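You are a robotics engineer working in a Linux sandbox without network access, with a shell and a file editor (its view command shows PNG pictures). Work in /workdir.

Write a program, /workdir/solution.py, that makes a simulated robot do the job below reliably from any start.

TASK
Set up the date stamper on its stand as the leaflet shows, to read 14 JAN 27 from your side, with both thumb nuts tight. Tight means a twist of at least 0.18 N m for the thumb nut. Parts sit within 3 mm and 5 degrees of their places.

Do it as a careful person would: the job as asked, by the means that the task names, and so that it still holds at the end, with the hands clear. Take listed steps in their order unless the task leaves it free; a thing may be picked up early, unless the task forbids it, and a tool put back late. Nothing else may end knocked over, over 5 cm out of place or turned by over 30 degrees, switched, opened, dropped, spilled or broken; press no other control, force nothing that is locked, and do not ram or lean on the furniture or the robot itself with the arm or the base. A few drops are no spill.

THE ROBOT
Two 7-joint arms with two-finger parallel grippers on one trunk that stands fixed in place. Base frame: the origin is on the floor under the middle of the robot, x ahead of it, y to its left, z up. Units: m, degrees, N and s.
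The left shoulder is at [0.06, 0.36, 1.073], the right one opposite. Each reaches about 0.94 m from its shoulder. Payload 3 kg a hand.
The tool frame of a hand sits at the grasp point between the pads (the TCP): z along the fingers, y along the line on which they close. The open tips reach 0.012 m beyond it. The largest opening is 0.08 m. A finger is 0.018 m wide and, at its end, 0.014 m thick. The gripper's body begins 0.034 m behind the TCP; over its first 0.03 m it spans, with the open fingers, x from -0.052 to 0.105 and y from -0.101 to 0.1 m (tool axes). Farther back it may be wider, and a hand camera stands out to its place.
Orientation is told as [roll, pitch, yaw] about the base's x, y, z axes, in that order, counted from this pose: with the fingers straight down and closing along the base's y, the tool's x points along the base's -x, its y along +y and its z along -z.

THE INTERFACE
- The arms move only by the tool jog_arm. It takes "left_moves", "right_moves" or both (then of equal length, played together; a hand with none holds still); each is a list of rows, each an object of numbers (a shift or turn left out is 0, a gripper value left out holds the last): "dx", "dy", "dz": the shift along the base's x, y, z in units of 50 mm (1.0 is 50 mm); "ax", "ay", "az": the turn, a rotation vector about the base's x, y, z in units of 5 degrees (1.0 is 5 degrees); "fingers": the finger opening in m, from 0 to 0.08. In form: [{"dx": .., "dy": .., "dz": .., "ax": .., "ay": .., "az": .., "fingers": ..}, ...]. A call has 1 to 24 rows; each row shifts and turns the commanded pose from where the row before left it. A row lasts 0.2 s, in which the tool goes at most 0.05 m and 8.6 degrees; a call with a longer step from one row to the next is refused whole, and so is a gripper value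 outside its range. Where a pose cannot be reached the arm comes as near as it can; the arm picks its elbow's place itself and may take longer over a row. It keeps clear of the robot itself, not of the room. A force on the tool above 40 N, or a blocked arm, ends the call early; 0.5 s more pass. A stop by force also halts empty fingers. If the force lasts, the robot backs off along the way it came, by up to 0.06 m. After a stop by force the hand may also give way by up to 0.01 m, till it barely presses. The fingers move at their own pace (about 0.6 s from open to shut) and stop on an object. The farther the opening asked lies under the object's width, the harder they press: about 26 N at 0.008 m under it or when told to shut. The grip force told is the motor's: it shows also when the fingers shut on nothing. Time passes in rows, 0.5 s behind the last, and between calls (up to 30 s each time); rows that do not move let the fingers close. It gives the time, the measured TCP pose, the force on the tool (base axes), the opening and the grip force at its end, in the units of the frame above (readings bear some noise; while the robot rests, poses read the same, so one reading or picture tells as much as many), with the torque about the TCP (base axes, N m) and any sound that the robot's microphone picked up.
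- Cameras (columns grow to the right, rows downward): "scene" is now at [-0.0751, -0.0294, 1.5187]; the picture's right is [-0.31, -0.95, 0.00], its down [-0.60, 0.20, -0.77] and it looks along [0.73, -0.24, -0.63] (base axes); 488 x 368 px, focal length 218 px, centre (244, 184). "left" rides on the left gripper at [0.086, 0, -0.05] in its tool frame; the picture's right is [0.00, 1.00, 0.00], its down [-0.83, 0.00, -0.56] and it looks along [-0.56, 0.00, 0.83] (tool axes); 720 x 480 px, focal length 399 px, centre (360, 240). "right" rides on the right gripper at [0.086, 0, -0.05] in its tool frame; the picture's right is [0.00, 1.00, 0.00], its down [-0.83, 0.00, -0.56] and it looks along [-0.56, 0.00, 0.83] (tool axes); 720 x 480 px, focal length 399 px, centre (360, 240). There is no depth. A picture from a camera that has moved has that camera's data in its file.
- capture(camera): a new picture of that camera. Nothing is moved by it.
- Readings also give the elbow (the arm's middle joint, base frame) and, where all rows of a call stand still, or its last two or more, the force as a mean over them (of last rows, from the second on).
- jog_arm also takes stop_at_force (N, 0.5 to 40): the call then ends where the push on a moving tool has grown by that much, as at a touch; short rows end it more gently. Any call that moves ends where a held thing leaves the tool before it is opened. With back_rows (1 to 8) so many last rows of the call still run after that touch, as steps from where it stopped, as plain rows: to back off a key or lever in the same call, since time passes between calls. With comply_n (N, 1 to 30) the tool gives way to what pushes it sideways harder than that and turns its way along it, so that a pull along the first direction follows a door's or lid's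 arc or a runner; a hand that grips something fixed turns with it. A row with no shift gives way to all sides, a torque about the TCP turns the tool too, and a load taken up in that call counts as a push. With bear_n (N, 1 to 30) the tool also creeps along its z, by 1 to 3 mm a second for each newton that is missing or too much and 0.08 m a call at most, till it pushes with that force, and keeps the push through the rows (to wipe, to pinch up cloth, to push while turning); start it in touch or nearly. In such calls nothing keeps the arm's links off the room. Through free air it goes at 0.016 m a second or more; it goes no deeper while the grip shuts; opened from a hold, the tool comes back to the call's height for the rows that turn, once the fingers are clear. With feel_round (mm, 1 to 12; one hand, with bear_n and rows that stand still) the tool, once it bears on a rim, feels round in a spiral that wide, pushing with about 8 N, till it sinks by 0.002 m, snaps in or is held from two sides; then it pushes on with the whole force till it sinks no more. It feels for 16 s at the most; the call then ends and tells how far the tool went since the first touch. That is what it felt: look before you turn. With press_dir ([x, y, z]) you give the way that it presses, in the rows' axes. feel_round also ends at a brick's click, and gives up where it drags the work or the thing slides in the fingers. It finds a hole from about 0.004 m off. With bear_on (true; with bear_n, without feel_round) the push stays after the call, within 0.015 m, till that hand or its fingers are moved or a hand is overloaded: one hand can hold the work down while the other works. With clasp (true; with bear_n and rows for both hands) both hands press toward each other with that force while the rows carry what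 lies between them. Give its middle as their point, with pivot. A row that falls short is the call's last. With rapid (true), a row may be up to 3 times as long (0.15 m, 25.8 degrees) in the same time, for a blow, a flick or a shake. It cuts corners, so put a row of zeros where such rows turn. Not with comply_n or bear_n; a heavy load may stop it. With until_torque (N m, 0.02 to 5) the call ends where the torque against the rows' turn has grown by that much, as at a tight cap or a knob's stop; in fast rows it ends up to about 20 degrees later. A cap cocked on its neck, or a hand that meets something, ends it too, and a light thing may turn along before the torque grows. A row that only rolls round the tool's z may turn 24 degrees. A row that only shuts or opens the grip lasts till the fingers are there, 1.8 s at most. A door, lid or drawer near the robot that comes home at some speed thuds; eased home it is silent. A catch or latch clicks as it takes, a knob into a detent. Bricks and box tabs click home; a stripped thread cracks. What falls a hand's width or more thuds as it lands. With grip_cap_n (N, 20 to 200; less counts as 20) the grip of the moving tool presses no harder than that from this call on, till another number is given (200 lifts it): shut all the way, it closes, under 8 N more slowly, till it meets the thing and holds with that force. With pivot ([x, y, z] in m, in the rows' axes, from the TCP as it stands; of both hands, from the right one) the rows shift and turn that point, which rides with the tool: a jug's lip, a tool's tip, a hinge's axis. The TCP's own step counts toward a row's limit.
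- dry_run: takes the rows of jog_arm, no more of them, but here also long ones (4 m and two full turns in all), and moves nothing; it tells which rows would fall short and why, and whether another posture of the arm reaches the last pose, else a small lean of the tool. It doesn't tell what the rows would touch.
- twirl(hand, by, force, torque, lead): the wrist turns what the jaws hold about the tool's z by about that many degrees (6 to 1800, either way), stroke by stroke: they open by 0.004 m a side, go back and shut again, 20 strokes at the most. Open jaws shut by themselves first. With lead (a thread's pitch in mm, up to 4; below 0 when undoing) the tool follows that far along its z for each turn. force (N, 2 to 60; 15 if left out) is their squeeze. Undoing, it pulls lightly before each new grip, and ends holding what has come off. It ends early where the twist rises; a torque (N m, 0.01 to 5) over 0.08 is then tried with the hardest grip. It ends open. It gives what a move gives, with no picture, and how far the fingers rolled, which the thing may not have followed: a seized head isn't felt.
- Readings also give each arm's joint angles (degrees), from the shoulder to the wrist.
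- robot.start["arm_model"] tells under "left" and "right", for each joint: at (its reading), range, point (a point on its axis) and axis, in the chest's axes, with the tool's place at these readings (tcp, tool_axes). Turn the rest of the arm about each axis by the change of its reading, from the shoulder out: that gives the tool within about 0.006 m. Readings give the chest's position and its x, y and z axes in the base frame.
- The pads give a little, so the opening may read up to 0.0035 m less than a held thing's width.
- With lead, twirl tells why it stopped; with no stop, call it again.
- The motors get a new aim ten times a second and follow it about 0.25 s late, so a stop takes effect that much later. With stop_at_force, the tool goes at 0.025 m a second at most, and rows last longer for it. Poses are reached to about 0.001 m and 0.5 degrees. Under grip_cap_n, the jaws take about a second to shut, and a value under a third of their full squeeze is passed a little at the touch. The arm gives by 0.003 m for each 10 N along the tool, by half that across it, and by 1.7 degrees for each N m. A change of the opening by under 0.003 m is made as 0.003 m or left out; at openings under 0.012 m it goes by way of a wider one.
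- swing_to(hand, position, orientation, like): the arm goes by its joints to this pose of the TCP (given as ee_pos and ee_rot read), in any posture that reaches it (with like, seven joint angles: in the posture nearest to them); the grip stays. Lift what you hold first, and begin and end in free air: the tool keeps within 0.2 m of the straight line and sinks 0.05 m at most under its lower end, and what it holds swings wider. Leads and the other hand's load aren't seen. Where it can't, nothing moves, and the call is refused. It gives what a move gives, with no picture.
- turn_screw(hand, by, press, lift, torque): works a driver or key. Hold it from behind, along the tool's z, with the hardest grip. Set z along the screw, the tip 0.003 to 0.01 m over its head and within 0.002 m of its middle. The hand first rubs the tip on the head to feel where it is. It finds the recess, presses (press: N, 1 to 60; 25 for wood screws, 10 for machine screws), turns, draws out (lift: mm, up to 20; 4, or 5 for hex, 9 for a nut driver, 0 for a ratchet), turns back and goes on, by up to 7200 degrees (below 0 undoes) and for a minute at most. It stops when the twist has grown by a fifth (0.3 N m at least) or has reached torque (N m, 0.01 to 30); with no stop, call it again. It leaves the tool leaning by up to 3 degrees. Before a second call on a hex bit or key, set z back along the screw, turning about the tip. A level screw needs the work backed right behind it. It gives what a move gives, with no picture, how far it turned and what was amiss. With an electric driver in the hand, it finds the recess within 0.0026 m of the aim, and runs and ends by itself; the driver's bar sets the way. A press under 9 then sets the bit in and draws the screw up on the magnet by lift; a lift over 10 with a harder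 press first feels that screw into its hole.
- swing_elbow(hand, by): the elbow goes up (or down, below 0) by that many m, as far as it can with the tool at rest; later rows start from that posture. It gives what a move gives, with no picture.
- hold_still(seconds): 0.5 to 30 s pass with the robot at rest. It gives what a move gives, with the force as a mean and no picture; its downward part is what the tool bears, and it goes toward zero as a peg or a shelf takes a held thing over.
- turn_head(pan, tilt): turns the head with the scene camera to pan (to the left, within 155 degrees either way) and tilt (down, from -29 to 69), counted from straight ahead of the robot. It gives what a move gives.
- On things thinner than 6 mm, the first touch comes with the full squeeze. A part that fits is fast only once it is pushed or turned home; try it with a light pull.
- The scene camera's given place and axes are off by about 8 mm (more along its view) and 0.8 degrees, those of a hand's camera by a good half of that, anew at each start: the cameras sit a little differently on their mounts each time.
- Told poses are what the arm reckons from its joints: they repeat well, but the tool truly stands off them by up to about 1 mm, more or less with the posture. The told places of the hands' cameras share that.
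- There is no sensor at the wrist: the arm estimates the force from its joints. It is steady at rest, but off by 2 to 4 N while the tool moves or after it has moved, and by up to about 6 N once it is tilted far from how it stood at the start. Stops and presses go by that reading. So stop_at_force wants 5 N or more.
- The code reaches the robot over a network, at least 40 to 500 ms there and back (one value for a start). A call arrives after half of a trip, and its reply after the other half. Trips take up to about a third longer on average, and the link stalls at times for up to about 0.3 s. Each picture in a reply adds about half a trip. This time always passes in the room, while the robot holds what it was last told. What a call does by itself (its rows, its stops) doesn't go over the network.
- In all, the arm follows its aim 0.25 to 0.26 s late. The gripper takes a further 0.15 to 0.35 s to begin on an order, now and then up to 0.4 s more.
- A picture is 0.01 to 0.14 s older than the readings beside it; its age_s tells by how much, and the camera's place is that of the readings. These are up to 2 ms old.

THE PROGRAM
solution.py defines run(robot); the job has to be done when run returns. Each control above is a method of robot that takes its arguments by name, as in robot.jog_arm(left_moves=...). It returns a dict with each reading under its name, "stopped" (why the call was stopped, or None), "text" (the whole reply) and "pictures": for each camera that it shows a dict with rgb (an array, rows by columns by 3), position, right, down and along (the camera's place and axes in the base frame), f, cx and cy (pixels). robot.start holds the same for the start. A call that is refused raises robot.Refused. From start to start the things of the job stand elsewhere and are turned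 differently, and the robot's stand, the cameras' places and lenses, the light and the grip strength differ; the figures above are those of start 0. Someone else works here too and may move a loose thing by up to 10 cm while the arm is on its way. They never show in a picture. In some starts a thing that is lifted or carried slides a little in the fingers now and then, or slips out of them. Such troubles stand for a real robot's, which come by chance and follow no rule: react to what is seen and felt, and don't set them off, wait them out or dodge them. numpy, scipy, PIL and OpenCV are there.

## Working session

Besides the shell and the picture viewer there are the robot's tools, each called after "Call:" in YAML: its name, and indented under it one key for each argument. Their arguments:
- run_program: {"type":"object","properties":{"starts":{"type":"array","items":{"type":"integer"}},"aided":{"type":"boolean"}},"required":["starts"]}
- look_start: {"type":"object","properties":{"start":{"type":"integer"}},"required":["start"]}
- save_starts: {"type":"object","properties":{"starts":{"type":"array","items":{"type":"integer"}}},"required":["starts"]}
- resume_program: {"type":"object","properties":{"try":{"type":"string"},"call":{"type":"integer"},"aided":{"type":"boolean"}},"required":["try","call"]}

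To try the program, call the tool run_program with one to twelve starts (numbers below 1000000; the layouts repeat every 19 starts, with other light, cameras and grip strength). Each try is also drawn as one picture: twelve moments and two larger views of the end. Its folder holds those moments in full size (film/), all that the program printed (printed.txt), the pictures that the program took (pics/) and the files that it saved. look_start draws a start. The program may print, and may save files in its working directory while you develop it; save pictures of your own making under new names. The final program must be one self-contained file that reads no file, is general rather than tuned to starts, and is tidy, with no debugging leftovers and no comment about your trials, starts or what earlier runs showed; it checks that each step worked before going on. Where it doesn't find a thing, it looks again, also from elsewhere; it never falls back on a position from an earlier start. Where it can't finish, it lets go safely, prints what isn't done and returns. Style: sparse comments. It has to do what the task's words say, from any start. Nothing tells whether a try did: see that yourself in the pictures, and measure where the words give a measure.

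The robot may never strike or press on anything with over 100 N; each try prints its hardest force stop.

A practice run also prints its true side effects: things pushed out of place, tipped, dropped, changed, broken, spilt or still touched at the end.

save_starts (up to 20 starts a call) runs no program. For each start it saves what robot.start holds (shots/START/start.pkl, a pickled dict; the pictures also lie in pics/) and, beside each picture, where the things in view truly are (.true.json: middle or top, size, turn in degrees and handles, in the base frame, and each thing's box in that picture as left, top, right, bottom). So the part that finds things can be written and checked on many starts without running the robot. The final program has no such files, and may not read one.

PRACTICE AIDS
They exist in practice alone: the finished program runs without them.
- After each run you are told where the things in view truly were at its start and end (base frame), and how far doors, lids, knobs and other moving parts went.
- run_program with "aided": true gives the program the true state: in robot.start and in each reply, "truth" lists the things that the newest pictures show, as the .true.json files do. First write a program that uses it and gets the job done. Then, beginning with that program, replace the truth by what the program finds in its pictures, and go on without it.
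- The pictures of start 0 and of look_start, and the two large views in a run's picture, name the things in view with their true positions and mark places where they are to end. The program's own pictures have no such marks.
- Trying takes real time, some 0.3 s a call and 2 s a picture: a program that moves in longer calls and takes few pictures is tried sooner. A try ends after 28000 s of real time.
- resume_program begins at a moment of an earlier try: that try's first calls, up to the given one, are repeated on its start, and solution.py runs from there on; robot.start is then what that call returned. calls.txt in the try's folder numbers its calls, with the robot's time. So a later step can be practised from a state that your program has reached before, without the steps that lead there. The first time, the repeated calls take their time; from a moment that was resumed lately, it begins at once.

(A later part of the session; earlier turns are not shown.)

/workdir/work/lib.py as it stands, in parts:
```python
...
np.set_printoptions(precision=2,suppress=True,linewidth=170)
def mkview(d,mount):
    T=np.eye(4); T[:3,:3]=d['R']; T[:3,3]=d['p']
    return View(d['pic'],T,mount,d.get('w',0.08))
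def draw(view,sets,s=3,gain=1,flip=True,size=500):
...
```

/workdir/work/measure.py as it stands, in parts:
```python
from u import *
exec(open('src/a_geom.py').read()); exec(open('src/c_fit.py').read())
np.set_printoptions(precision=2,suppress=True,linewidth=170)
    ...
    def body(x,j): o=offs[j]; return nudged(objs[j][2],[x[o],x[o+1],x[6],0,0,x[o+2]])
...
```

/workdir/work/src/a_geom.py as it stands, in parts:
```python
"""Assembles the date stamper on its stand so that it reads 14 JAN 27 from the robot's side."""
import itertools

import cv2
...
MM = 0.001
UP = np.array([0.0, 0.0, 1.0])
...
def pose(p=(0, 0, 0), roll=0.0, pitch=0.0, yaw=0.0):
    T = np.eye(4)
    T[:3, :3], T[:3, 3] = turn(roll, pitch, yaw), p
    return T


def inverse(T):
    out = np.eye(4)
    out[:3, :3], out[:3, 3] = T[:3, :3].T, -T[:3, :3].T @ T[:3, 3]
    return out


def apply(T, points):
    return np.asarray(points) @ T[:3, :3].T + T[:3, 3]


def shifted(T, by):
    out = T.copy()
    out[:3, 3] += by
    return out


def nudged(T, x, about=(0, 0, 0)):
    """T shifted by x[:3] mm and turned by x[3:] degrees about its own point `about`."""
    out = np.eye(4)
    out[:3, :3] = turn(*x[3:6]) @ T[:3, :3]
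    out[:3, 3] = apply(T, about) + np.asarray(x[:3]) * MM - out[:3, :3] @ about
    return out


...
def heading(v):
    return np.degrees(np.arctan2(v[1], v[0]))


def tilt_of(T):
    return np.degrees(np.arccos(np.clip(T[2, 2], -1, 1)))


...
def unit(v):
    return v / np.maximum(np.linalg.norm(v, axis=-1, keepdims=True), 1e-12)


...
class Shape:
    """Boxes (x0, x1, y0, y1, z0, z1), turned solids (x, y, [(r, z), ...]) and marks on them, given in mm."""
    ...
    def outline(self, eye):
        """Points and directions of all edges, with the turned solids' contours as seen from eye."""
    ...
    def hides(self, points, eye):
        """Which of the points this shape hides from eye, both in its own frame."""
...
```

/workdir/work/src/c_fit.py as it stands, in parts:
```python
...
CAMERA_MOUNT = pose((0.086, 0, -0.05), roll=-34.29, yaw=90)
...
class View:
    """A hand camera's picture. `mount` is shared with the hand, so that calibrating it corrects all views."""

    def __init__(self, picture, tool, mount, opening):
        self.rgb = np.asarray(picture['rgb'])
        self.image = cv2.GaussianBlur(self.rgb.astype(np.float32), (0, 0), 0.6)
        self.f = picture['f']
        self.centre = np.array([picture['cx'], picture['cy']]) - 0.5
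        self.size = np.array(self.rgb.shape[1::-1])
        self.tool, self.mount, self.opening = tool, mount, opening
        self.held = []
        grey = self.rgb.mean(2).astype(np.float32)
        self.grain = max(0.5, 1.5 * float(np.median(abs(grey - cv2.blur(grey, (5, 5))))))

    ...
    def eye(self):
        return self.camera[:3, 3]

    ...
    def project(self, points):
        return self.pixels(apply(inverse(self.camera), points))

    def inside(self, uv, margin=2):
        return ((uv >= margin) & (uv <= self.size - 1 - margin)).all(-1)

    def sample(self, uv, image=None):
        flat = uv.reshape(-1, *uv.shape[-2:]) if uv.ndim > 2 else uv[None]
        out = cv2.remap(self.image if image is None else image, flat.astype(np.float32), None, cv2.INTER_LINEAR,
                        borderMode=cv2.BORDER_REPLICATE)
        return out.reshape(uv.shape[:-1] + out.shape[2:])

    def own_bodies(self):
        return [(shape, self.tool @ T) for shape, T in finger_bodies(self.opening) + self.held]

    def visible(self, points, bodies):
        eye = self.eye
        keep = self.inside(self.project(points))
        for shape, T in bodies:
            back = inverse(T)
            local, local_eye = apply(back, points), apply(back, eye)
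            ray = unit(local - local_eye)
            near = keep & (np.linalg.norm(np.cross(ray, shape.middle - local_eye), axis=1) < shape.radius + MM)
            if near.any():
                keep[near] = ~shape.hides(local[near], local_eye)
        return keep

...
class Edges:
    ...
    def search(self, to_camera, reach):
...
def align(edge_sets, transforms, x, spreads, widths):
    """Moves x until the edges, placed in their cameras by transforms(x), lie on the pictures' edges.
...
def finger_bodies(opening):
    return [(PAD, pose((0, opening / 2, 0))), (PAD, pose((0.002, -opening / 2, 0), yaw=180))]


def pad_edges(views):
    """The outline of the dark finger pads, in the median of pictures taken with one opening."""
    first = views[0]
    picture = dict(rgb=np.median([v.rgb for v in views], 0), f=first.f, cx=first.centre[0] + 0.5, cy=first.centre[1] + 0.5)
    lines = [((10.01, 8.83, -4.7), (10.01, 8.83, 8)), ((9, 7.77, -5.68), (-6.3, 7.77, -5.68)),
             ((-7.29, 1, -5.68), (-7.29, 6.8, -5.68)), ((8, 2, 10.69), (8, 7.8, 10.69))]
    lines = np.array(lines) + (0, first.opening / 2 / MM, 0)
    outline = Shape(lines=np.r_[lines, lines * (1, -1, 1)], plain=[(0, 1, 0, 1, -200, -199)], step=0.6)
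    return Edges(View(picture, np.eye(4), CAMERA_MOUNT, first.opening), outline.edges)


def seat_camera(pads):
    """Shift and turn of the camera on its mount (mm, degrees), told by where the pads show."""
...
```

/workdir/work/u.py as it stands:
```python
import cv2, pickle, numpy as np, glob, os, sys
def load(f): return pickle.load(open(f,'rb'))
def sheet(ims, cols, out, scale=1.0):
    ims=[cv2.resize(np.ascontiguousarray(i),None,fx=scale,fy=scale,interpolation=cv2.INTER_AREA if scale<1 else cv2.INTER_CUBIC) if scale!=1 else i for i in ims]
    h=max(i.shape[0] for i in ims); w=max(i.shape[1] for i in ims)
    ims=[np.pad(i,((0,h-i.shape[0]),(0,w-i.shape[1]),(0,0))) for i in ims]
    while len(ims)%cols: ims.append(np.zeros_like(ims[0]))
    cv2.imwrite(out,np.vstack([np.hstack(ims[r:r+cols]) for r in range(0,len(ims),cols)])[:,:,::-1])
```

View /workdir/work/v0.png

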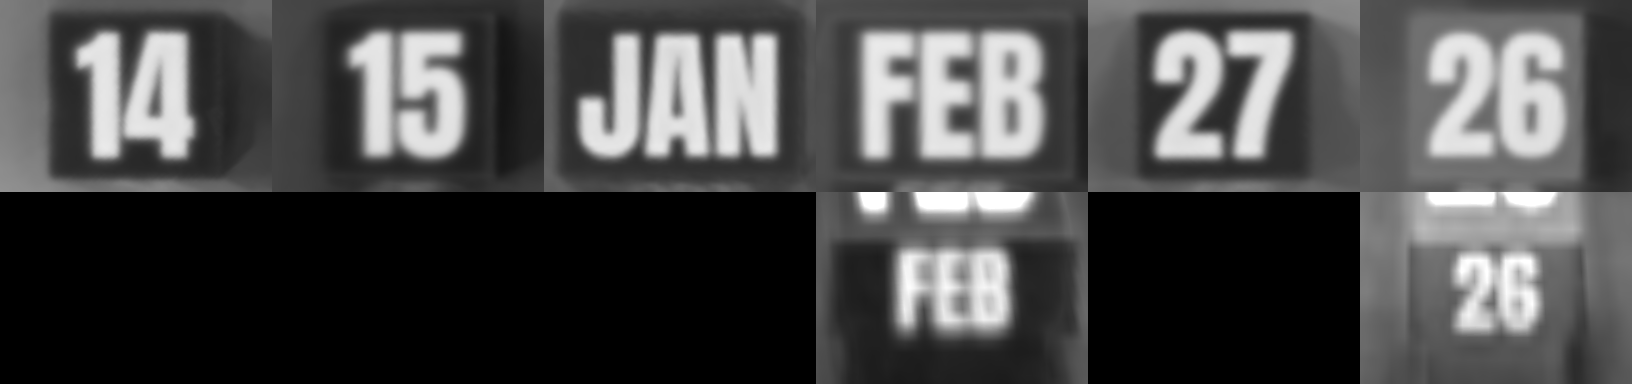

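```bash
cd /workdir/work; cat > src/b_parts.py <<'E'


# ---------------------------------------------------------------- the things (sizes in mm, origin under the middle)

# Hue in degrees, saturation and brightness beside the table's, each as (from, to).
COLOURS = dict(red=((-14, 10), (0.15, 1), (0.1, 9)), orange=((13, 30), (0.22, 1), (0.1, 9)),
               blue=((-160, -120), (0.11, 1), (0.1, 9)), green=((85, 170), (0.08, 1), (0.08, 9)),
               brass=((37, 58), (0.17, 1), (0.06, 9)), wood=((22, 40), (0.08, 0.27), (0.2, 9)),
               black=((-999, 999), (-1, 0.1), (-1, 0.42)), dark=((-999, 999), (-1, 0.1), (-1, 0.62)),
               grey=((-999, 999), (-1, 0.08), (0.4, 9)))

LETTERING = """
...+##+...+####+.. ......+++..+++++..++++.+#+.. ..+###++.+#######+
..+####...#####+.. .....+###..#####+.+###+###.. .#######++#######+
.+#####..+#####+.. .....+###.+#####+.+###+###.. +#######++#######+
.+#####..+#####+.. .....+###.+#####+.+###+###.. +###+####....+###+
..+####..######+.. .....+###.+#####+.+#######.. +###+####....####.
...+###.+######+.. .....+###.+######.+#######.. +###+###+...+###+.
...+###.+##+###+.. .....+###.+##+###.+#######.. .++++###+...+###+.
...+###++##+###+.. .....+###.+##+###.+#######.. ....+###+...####..
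...+###+###+###+.. .+##++###+###+###++#######.. ...+###+...+###+..
...+###+###+###+.. .+##++###+###+###++#######.. ..+###+....+###...
...+###+###+####.. .+##++###+###+###++#######.. ..####.....####...
...+############+. .+##++###+#######++#######.. .+###+....+###+...
...+############+. .+#######+#######++##+####.. .####+++..+###+...
...+###+++++###+.. .+######++###++##++##++###.. +#######+.+###+...
...+###.....###+.. ..+#####.+###.+##++##++###.. +########.####....
...+##+.....+#++.. ...++++...+++..+++++++.+++.. +#######+.+##+....
"""


class Kind:
    """A sort of thing: its shape, where it bears its colour, and how it can rest (roll, pitch, period of its yaw)."""

    def __init__(self, shape, colour, rests=((0, 0, 180),), painted=None, word=None):
        self.shape, self.colour, self.ink = shape, colour, None
        self.rests = []
        for roll, pitch, period in rests:
            rest = pose(roll=roll, pitch=pitch)
            self.rests.append((shifted(rest, -UP * apply(rest, shape.skin)[:, 2].min()), period))
        painted = painted or shape
        skin = painted.skin[np.linspace(0, len(painted.skin) - 1, 60).astype(int)]
        self.paint = skin + 1.5 * MM * unit(painted.middle - skin)
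        if word is not None:
            ink = np.array([['.+#'.index(c) for c in row.split()[word]] for row in LETTERING.split('\n')[1:-1]])
            row, column = np.indices(ink.shape).reshape(2, -1) + 0.5
            self.ink = ink.ravel()
            self.letters = np.c_[column - ink.shape[1] / 2, len(ink) / 2 - row, 31 + 0 * row] * MM


def both_ends(boxes):
    return [*boxes, *[(-b[1], -b[0], *b[2:]) for b in boxes]]


def border(x0, x1, y0, y1):
    corners = [(x0, y0, 0), (x1, y0, 0), (x1, y1, 0), (x0, y1, 0)]
    return list(zip(corners, corners[1:] + corners[:1]))


def type_block(half, colour, word=None):
    shape = Shape([(-half, half, -10.35, 10.35, 18.3, 31), (2 - half, half - 2, -7.87, 7.87, 2.3, 18.3)], step=1.5,
                  plain=[(2.7 - half, half - 2.7, -7.2, 7.2, 0, 2.3)])
    return Kind(shape, colour, [(0, 0, 180), (81, 0, 360), (0, 83, 360), (180, 0, 180)],
                Shape(plain=[(1 - half, half - 1, -9, 9, 8, 27)]), word)


STUDS = (-60, 60)
KNOB = (0, 0, [(10.7, 5.6), (7.9, 12), (7.9, 21.8), (15.2, 32.8), (15.9, 46), (14.5, 50.4), (8, 53.7)])

STAND = Kind(Shape([(-94.4, 94.4, -39.65, 39.65, 4.5, 21.1)] + both_ends(
    [(52.5, 81.8, -25.9, 25.9, 21.1, 29), (52.5, 81.8, 21.85, 25.9, 29, 35), (52.5, 81.8, -25.9, -21.85, 29, 35),
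     (76.7, 81.8, -21.85, 21.85, 29, 35)]), plain=[(-85, 85, -30, 30, 0, 4.5)], step=3), 'dark')
FRAME = Kind(Shape([(-75, 75, 8.35, 20, 0, 14), (-75, 75, -20, -8.35, 0, 14)] + both_ends(
    [(13.9, 20.1, -8.35, 8.35, 0, 14), (38.9, 75, -8.35, 8.35, 0, 14)]), [(x, 0, [(2.9, 14), (2.9, 44)]) for x in STUDS]),
    'grey', [(0, 0, 180), (90, 0, 360), (120, 0, 360)], Shape(plain=[(-75, 75, 12, 20, 6, 14), (-75, 75, -20, -12, 6, 14)]))
HANDLE = Kind(Shape([(-75, 75, -14, 14, 0, 5.6)], [KNOB], [(x, 0, 5.6, 3.35) for x in STUDS]),
              'wood', [(0, 0, 180), (87, 0, 360)], Shape(lathes=[KNOB]))
NUT = Kind(Shape([], [(0, 0, [(13, 4.3), (13, 12.4)]), (0, 0, [(6, 0), (6, 4.3)])],
                 [(0, 0, 12.4, 12.8), (0, 0, 4.3, 12.8), (0, 0, 12.4, 3.5), (0, 0, 0, 3.5)], step=1.5),
           'brass', [(0, 0, 1), (180, 0, 1), (90, 0, 360)])
DAY, MONTH, YEAR = type_block(10.82, 'red', 0), type_block(15.35, 'blue', 1), type_block(10.82, 'black', 2)
SPARES = [type_block(10.82, 'orange'), type_block(15.35, 'green'), type_block(10.82, 'grey')]
BOARD = Kind(Shape([(-85, 85, -57.5, 57.5, 0, 8)], step=5), 'wood')
LEAFLET = Kind(Shape(plain=[(-210, 210, 0, 300, -8, 0)], step=6, lines=[
    *border(-210, 210, 0, 300), *border(-201, 201, 8, 94), *border(19, 181, 11.5, 80), *border(35, 165, 28, 63)]),
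    'dark', [(60.65, 0, 360)], Shape(plain=both_ends([]) + [(20, 180, 14, 24, 0, 0), (20, 180, 68, 78, 0, 0)]))
PAD = Shape(plain=[(-9, 9, -1, 14, -6, 11.5), (-12, 12, 9, 30, -36, -4), (-14, 14, 20, 45, -60, -22)])
E
sed -i 's/plain=both_ends(\[\]) + \[/plain=[/' src/b_parts.py
sed -i 's/pose((0.002, -opening/pose((0, -opening/' src/c_fit.py
cat > src/d_find.py <<'E'


# ---------------------------------------------------------------- finding things

CELL = 0.002
RESTING = (4, 4, 0.4, 0.4, 0.4, 6)
ASKEW = (4, 4, 4, 8, 8, 8)


class Body:
    def __init__(self, kind, T, score=1.0):
        self.kind, self.T, self.score = kind, T, score

    @property
    def middle(self):
        return apply(self.T, self.kind.shape.middle)

    @property
    def solid(self):
        return self.kind.shape, self.T


def colour_match(rgb, name):
    """How well colours, given in parts of the table's, agree with a named colour: 0 to 1."""
    r, g, b = np.moveaxis(rgb, -1, 0)
    u, v = (2 * r - g - b) / 6 ** 0.5, (g - b) / 2 ** 0.5
    values = np.degrees(np.arctan2(v, u)), np.hypot(u, v) / (r + g + b + 0.06), (r + g + b) / 3
    match = 1
    for value, (low, high), soft in zip(values, COLOURS[name], (6, 0.05, 0.16)):
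        match = match * np.clip(0.5 + np.minimum(value - low, high - value) / soft, 0, 1)
    return match.astype(np.float32)


class Sweep:
    """What the views agree on at any height over a patch of the table, as maps with rows along x."""

    def __init__(self, views, low, high):
        self.low = np.array(low, float)
        self.size = np.ceil((np.array(high) - low) / CELL).astype(int)
        self.points = self.low + np.moveaxis(np.indices(self.size), 0, -1) * CELL
        self.views, self.cache = views, {}
        self.nearness = [(0.09 / (np.square(self.points - v.eye[:2]).sum(2) + 0.06)).astype(np.float32) ** 3 for v in views]

    def warp(self, view, image, z, fine=1):
        step, corner = CELL / fine, self.low - CELL * (fine - 1) / (2 * fine)
        lens = np.array([[view.f, 0, view.centre[0]], [0, view.f, view.centre[1]], [0, 0, 1]])
        H = lens @ inverse(view.camera)[:3] @ np.array([[0, step, corner[0]], [step, 0, corner[1]], [0, 0, z], [0, 0, 1]])
        return cv2.warpPerspective(image, H, tuple(self.size[::-1] * fine), flags=cv2.INTER_LINEAR | cv2.WARP_INVERSE_MAP)

    def edge_maps(self, view, z):
        image = self.warp(view, view.image, z, fine=2)
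        gx, gy = [cv2.Sobel(image, -1, 1 - k, k, scale=1 / 8) for k in (1, 0)]
        third = np.full((1, 3), 1 / 3)
        xx, yy, xy, light = [cv2.transform(a, third) for a in (gx * gx, gy * gy, gx * gy, image)]
        scale = xx + yy + (0.6 + 0.3 * view.grain + 0.025 * light) ** 2
        maps = cv2.GaussianBlur(cv2.merge([(yy - xx) / scale, -2 * xy / scale]), (0, 0), 0.9)
        return cv2.resize(maps, tuple(self.size[::-1]), interpolation=cv2.INTER_AREA)

    def level(self, name, z):
        """Maps of a colour, or for 'edges' of the cosine and sine of twice their direction."""
        step = CELL if name == 'edges' else 3 * CELL
        key = name, round(z / step)
        if key not in self.cache:
            z, total, weight = key[1] * step, 0, 0.03
            for view, nearness in zip(self.views, self.nearness):
                trust = self.warp(view, view.clear, z) * nearness
                maps = self.edge_maps(view, z) if name == 'edges' else self.warp(view, view.colour(name), z)[..., None]
                total, weight = total + np.moveaxis(maps, 2, 0) * trust, weight + trust
            self.cache[key] = np.pad(total / weight, ((0, 0), (120, 120), (120, 120)))
        return self.cache[key]

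    def gather(self, name, points, weights):
        total = np.zeros(self.size, np.float32)
        for (i, j), z, factors in zip(np.round(points[:, :2] / CELL).astype(int) + 120, points[:, 2], weights):
            for image, factor in zip(self.level(name, z), factors):
                cv2.scaleAdd(image[i:i + self.size[0], j:j + self.size[1]], float(factor), total, total)
        return total / len(points)

    def guesses(self, kind, rest, yaws, z, allowed, count):
        """The likeliest poses of a thing that rests at height z."""
        shape, above = kind.shape, apply(inverse(rest), 9 * UP)
        edges = shape.outline(above)
        edges = edges[~shape.hides(edges[:, :3], above) & (abs(edges[:, 3:] @ rest[2, :3]) < 0.3)
                      & (apply(rest, edges[:, :3])[:, 2] < 0.09)]
        edges = edges[np.linspace(0, len(edges) - 1, min(len(edges), 110)).astype(int)]
        centred = shifted(rest, (*-apply(rest, edges[:, :3].mean(0))[:2], z))
        best, best_yaw = np.zeros(self.size, np.float32), np.zeros(self.size)
        for yaw in yaws:
            T = pose(yaw=yaw) @ centred
            angle = 2 * np.arctan2(edges[:, 3:] @ T[1, :3], edges[:, 3:] @ T[0, :3])
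            score = self.gather('edges', apply(T, edges[:, :3]), np.c_[np.cos(angle), np.sin(angle)])
            score *= self.gather(kind.colour, apply(T, kind.paint[::3]), np.ones((20, 1)))
            best_yaw[score > best] = yaw
            np.maximum(best, score, out=best)
        best *= allowed
        peaks = np.argwhere((best == ndimage.maximum_filter(best, 7)) & (best > max(0.02, 0.4 * best.max())))
        peaks = sorted(map(tuple, peaks), key=lambda p: -best[p])[:count]
        return [(best[p], pose((*self.points[p], 0), yaw=best_yaw[p]) @ centred) for p in peaks]


def views_of(body, views, most=4):
    seeing = [v for v in views if v.inside(v.project(body.middle), -v.f * body.kind.shape.radius)]
    return sorted(seeing, key=lambda v: np.linalg.norm(v.eye - body.middle) + (not v.visible(body.middle[None], v.own_bodies())[0]))[:most]


def fitted(body, views, others, spreads=RESTING, widths=(4, 2.5, 1.5, 1)):
    """The body, moved onto its edges in the views and scored."""
    shape, T = body.solid
    views = views_of(body, views)
    sets = [e for e in (v.edges(shape, T, others) for v in views) if len(e.points) > 8]
    if not sets:
        return Body(body.kind, T, 0.0)
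    cameras = [inverse(e.view.camera) for e in sets]
    x = align(sets, lambda x: cameras @ nudged(T, x, shape.middle), np.zeros(6), spreads, widths)
    return scored(Body(body.kind, nudged(T, x, shape.middle)), views, others)


def scored(body, views, others):
    edges, colours = [], []
    for view in views:
        T = inverse(view.camera) @ body.T
        edges.append(view.edges(*body.solid, others).search(T, 4).match(T, 1.2)[1])
        paint = apply(body.T, body.kind.paint)
        paint = paint[view.visible(paint, [*others, *view.own_bodies()])]
        if len(paint):
            colours.append(view.sample(view.project(paint), view.colour(body.kind.colour)))
    edges, colours = np.concatenate([[0], *edges]), np.concatenate([[0], *colours])
    body.parts = edges.mean(), colours.mean()
    body.score = edges.sum() / (len(edges) + 10) * min(1.0, colours.mean() / 0.6)
    return body


def legibility(body, views, others):
    """Correlation of what shows on top of a block with the lettering that it should bear."""
    points, found, weights = apply(body.T, body.kind.letters), [0], [1e-3]
    for view in views_of(body, views):
        keep = view.visible(points, [*others, *view.own_bodies()])
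        facing = unit(view.eye - points[0]) @ body.T[:3, 2]
        if keep.mean() > 0.7 and facing > 0.25:
            found.append(np.corrcoef(view.sample(view.project(points[keep])).min(1), body.kind.ink[keep])[0, 1])
            weights.append(facing ** 2)
    return np.average(np.nan_to_num(found), weights=weights)


def read(body, views, others):
    """Turns a standing block the way that its lettering runs, and lowers its score where that reads wrong."""
    if body.kind.ink is None or tilt_of(body.T) > 45:
        return body
    turned = [Body(body.kind, body.T @ pose(yaw=a)) for a in (0, 90, 180, 270)]
    best = max(turned, key=lambda b: legibility(b, views, others))
    best = fitted(best, views, others, (1, 1, 0.3, 0.3, 0.3, 2), (1.5, 1))
    best.legible = legibility(best, views, others)
    best.score *= np.clip((best.legible - 0.3) / 0.4, 0, 1)
    return best
E
python3 - <<'E'
p='src/c_fit.py'; s=open(p).read()
s=s.replace('''    """A hand camera's picture. `mount` is shared with the hand, so that calibrating it corrects all views."""

    def __init__(self, picture, tool, mount, opening):''','''    """A hand camera's picture. All views share `mount` and `white`, so that calibrating corrects them all."""

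    def __init__(self, picture, tool, opening, mount=CAMERA_MOUNT, white=None, held=()):''')
s=s.replace('''        self.tool, self.mount, self.opening = tool, mount, opening
        self.held = []
''','''        self.tool, self.opening, self.mount, self.white, self.held = tool, opening, mount, white, list(held)
        self.colours = {}
''')
s=s.replace('''    def visible(self''','''    @functools.cached_property
    def clear(self):
        """1 where the picture shows the room, 0 on the hand and its load."""
        mask = np.pad(np.ones(self.size[::-1] - 12, np.float32), 6)
        for shape, T in self.own_bodies():
            boxes = [list(itertools.product(*box)) for box in shape.boxes] if shape is PAD else [shape.skin]
            for points in boxes:
                cv2.fillConvexPoly(mask, cv2.convexHull(self.project(apply(T, points)).astype(np.int32)), 0)
        return mask

    def colour(self, name):
        if name not in self.colours:
            self.colours[name] = colour_match(self.image / self.white, name)
        return self.colours[name]

    def visible(self''')
s=s.replace("View(picture, np.eye(4), CAMERA_MOUNT, first.opening)","View(picture, np.eye(4), first.opening)")
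open(p,'w').write(s)
p='src/a_geom.py'; s=open(p).read()
s=s.replace("import itertools\n","import functools\nimport itertools\n")
open(p,'w').write(s)
p='lib.py'; s=open(p).read()
s=s.replace("def mkview(d,mount):","def mkview(d,mount,white=None):").replace("View(d['pic'],T,mount,d.get('w',0.08))","View(d['pic'],T,d.get('w',0.08),mount,white)")
s+='''
def table_white(V):
    g=np.stack(np.meshgrid(np.arange(.6,.8,.01),np.arange(-.75,0.1,.01),[.73]),-1).reshape(-1,3)
    W=np.vstack([v.sample(v.project(g[v.visible(g,v.own_bodies())])) for v in V]); b=W.mean(1,keepdims=True)+1
    return (np.median(W/b,0)*np.median(b)).astype(np.float32)
'''
open(p,'w').write(s)
E
cat > t1.py <<'E'
from lib import *
names={LEAFLET:'leaflet',STAND:'stand',BOARD:'board',FRAME:'frame',HANDLE:'handle',NUT:'nut',DAY:'day',MONTH:'month',YEAR:'year',SPARES[0]:'15',SPARES[1]:'FEB',SPARES[2]:'26'}
for s in map(int,sys.argv[1:]):
    mount=CAMERA_MOUNT.copy(); white=np.ones(3,np.float32)
    V=[mkview(load(f'../runs/008_start{s}/v{k:02d}.pkl'),mount,white) for k in range(8)]
    mount[:]=nudged(CAMERA_MOUNT,seat_camera(pad_edges(V))); white[:]=table_white(V)
    tr=load(f'fit{s}.pkl')[1]
    sw=Sweep(V,(0.52,-0.82),(1.02,0.16)); others=[]; print('start',s)
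    for kind in names:
        t=time.time(); G=[]
        rest,period=kind.rests[0]
        step=min(12,0.17/kind.shape.radius)
        yaws=np.arange(-105,-75,1.5) if kind is LEAFLET else np.arange(0,period,step)
        for z in ([0.73,0.738] if kind.shape.radius<0.03 else [0.73]): G+=sw.guesses(kind,rest,yaws,z,1,3)
        G.sort(key=lambda g:-g[0]); t1=time.time()-t; out=[]
        for g,T in G[:4]:
            b=read(fitted(Body(kind,T),V,others,widths=(8,6,4,2.5,1.5,1) if kind is LEAFLET else (4,2.5,1.5,1)),V,others)
            d=min(np.linalg.norm(b.T[:3,3]-q[:3,3]) for n,q in tr)/MM
            out.append(f"[{g:.2f} {b.score:.2f} e{b.parts[0]:.2f} c{b.parts[1]:.2f} l{getattr(b,'legible',0):.2f} d{d:.1f}]")
            if kind is LEAFLET and len(out)==1: print(b.T[:3,3]/MM,heading(b.T[:,0]),tilt_of(b.T))
        print(f' {names[kind]:7s} {t1:.1f}+{time.time()-t-t1:.1f}s',*out)
    if s==4:
        m=sw.level('edges',0.744)[:,120:-120,120:-120]; sheet([np.dstack([np.clip(np.hypot(*m)*400,0,255).astype(np.uint8)]*3)[::-1,::-1]],1,'v0.png',2)
E
python3 t1.py 2 4 13
```

```text
start 2
[ 838.48 -309.52  735.4 ] -89.9472325207431 61.02073218635734
 leaflet 1.1+0.1s [0.60 0.61 e0.61 c0.99 l0.00 d69.1] [0.32 0.38 e0.38 c0.69 l0.00 d97.9] [0.26 0.29 e0.38 c0.48 l0.00 d86.5]
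 stand   1.0+0.0s [0.47 0.48 e0.49 c0.96 l0.00 d1.0]
 board   0.8+0.0s [0.58 0.58 e0.59 c0.88 l0.00 d0.9] [0.23 0.28 e0.29 c0.65 l0.00 d33.0]
 frame   1.2+0.1s [0.51 0.61 e0.61 c0.99 l0.00 d0.9] [0.36 0.42 e0.42 c0.99 l0.00 d34.0] [0.36 0.39 e0.39 c0.99 l0.00 d25.3]
 handle  0.7+0.1s [0.44 0.54 e0.55 c0.92 l0.00 d1.2] [0.26 0.28 e0.29 c0.94 l0.00 d43.7] [0.26 0.25 e0.25 c0.93 l0.00 d43.7]
 nut     0.4+0.1s [0.62 0.58 e0.60 c0.96 l0.00 d1.1] [0.62 0.60 e0.61 c0.95 l0.00 d0.9] [0.61 0.37 e0.39 c0.86 l0.00 d7.6] [0.50 0.34 e0.35 c0.86 l0.00 d8.0]
 day     0.3+0.1s [0.26 0.54 e0.55 c0.69 l0.92 d1.2] [0.24 0.00 e0.37 c0.57 l0.29 d8.0]
 month   0.4+0.1s [0.24 0.03 e0.26 c0.83 l0.34 d132.3] [0.23 0.00 e0.24 c0.76 l0.30 d137.2] [0.23 0.00 e0.29 c0.93 l0.13 d137.3] [0.21 0.00 e0.26 c0.99 l0.05 d153.4]
 year    0.4+0.2s [0.23 0.00 e0.19 c0.75 l0.17 d62.8] [0.21 0.00 e0.24 c0.73 l0.14 d62.9] [0.21 0.00 e0.21 c0.78 l0.20 d63.1] [0.20 0.00 e0.29 c0.61 l0.24 d8.8]
 15      0.4+0.1s [0.22 0.44 e0.51 c0.53 l0.00 d0.9] [0.16 0.33 e0.34 c0.67 l0.00 d8.9] [0.16 0.26 e0.27 c0.65 l0.00 d8.5] [0.14 0.21 e0.22 c0.60 l0.00 d156.3]
 FEB     0.4+0.0s [0.23 0.49 e0.57 c0.53 l0.00 d1.1] [0.19 0.34 e0.37 c0.56 l0.00 d7.8]
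 26      0.3+0.0s [0.43 0.19 e0.20 c0.99 l0.00 d141.9] [0.40 0.15 e0.16 c0.99 l0.00 d141.4] [0.39 0.14 e0.15 c0.98 l0.00 d87.6] [0.39 0.28 e0.29 c0.96 l0.00 d77.4]
start 4
[ 824.27 -257.59  733.95] -87.49508630412127 60.96703798449062
 leaflet 0.9+0.1s [0.59 0.74 e0.75 c0.99 l0.00 d106.2] [0.56 0.74 e0.75 c0.99 l0.00 d106.3] [0.43 0.56 e0.57 c0.79 l0.00 d117.5]
 stand   0.8+0.0s [0.46 0.61 e0.61 c0.92 l0.00 d0.8]
 board   0.8+0.1s [0.58 0.64 e0.65 c0.90 l0.00 d0.2] [0.26 0.33 e0.34 c0.67 l0.00 d29.2] [0.23 0.32 e0.33 c0.61 l0.00 d33.7]
 frame   0.9+0.1s [0.45 0.65 e0.65 c0.99 l0.00 d0.3] [0.26 0.38 e0.38 c0.98 l0.00 d35.1] [0.25 0.22 e0.22 c0.98 l0.00 d80.2]
 handle  0.6+0.1s [0.44 0.62 e0.63 c0.88 l0.00 d0.5] [0.24 0.32 e0.32 c0.95 l0.00 d44.0] [0.24 0.20 e0.20 c0.92 l0.00 d46.2]
 nut     0.3+0.1s [0.62 0.68 e0.71 c0.93 l0.00 d0.2] [0.58 0.43 e0.44 c0.85 l0.00 d7.6] [0.57 0.64 e0.65 c0.92 l0.00 d0.3] [0.42 0.37 e0.38 c0.83 l0.00 d8.3]
 day     0.3+0.1s [0.31 0.63 e0.64 c0.63 l0.93 d0.4] [0.29 0.06 e0.35 c0.52 l0.38 d9.3]
 month   0.3+0.1s [0.25 0.00 e0.29 c0.99 l0.14 d163.9] [0.25 0.00 e0.27 c0.84 l0.30 d131.7] [0.24 0.00 e0.20 c0.63 l-0.09 d114.3] [0.22 0.00 e0.28 c0.81 l0.26 d135.9]
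 year    0.3+0.2s [0.19 0.57 e0.66 c0.53 l0.90 d0.9] [0.19 0.00 e0.28 c0.63 l0.19 d63.3] [0.19 0.00 e0.28 c0.71 l0.16 d63.3] [0.19 0.00 e0.39 c0.65 l0.20 d5.8]
 15      0.3+0.1s [0.23 0.52 e0.59 c0.54 l0.00 d0.2] [0.18 0.38 e0.39 c0.63 l0.00 d7.7] [0.16 0.22 e0.22 c0.63 l0.00 d133.6] [0.13 0.20 e0.22 c0.54 l0.00 d139.7]
 FEB     0.3+0.0s [0.26 0.62 e0.66 c0.57 l0.00 d0.5] [0.20 0.41 e0.44 c0.57 l0.00 d6.6]
 26      0.2+0.1s [0.40 0.59 e0.60 c0.75 l0.00 d0.6] [0.32 0.45 e0.46 c0.66 l0.00 d7.0] [0.29 0.35 e0.36 c0.74 l0.00 d8.6] [0.27 0.26 e0.28 c0.91 l0.00 d235.8]
start 13
[ 839.02 -374.14  733.52] -89.06960115247064 60.57713004126938
 leaflet 0.8+0.1s [0.57 0.75 e0.76 c0.99 l0.00 d77.6] [0.57 0.75 e0.75 c0.99 l0.00 d77.5] [0.41 0.56 e0.56 c0.77 l0.00 d90.5]
 stand   0.8+0.0s [0.40 0.58 e0.58 c0.95 l0.00 d0.5]
 board   0.8+0.0s [0.54 0.66 e0.68 c0.89 l0.00 d0.9]
 frame   0.9+0.1s [0.45 0.62 e0.63 c1.00 l0.00 d0.8] [0.31 0.41 e0.41 c1.00 l0.00 d24.8] [0.30 0.44 e0.45 c0.99 l0.00 d35.1]
 handle  0.6+0.1s [0.42 0.67 e0.67 c0.90 l0.00 d0.7] [0.27 0.39 e0.39 c0.93 l0.00 d44.8] [0.27 0.38 e0.38 c0.92 l0.00 d44.7]
 nut     0.3+0.1s [0.66 0.66 e0.69 c0.95 l0.00 d0.5] [0.55 0.65 e0.67 c0.95 l0.00 d0.5] [0.51 0.40 e0.41 c0.79 l0.00 d9.1] [0.50 0.36 e0.37 c0.83 l0.00 d7.7]
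 day     0.3+0.1s [0.36 0.70 e0.71 c0.76 l0.91 d0.5] [0.30 0.00 e0.41 c0.74 l0.30 d8.2]
 month   0.4+0.1s [0.25 0.00 e0.36 c0.99 l0.04 d163.3] [0.25 0.00 e0.32 c0.88 l0.30 d137.6] [0.24 0.00 e0.30 c0.89 l0.20 d134.4] [0.22 0.00 e0.34 c0.92 l0.05 d166.6]
 year    0.3+0.2s [0.19 0.00 e0.23 c0.78 l0.13 d64.6] [0.17 0.00 e0.19 c0.74 l0.14 d62.3] [0.17 0.00 e0.32 c0.73 l0.14 d66.1] [0.17 0.00 e0.27 c0.78 l0.18 d64.1]
 15      0.3+0.0s [0.22 0.54 e0.59 c0.56 l0.00 d0.7] [0.19 0.37 e0.38 c0.65 l0.00 d7.0]
 FEB     0.4+0.0s [0.28 0.57 e0.60 c0.57 l0.00 d0.4] [0.20 0.44 e0.45 c0.60 l0.00 d6.8]
 26      0.3+0.1s [0.38 0.60 e0.62 c0.76 l0.00 d0.7] [0.29 0.18 e0.18 c0.99 l0.00 d207.7] [0.29 0.20 e0.21 c0.99 l0.00 d207.6] [0.27 0.32 e0.34 c0.94 l0.00 d160.7]
```

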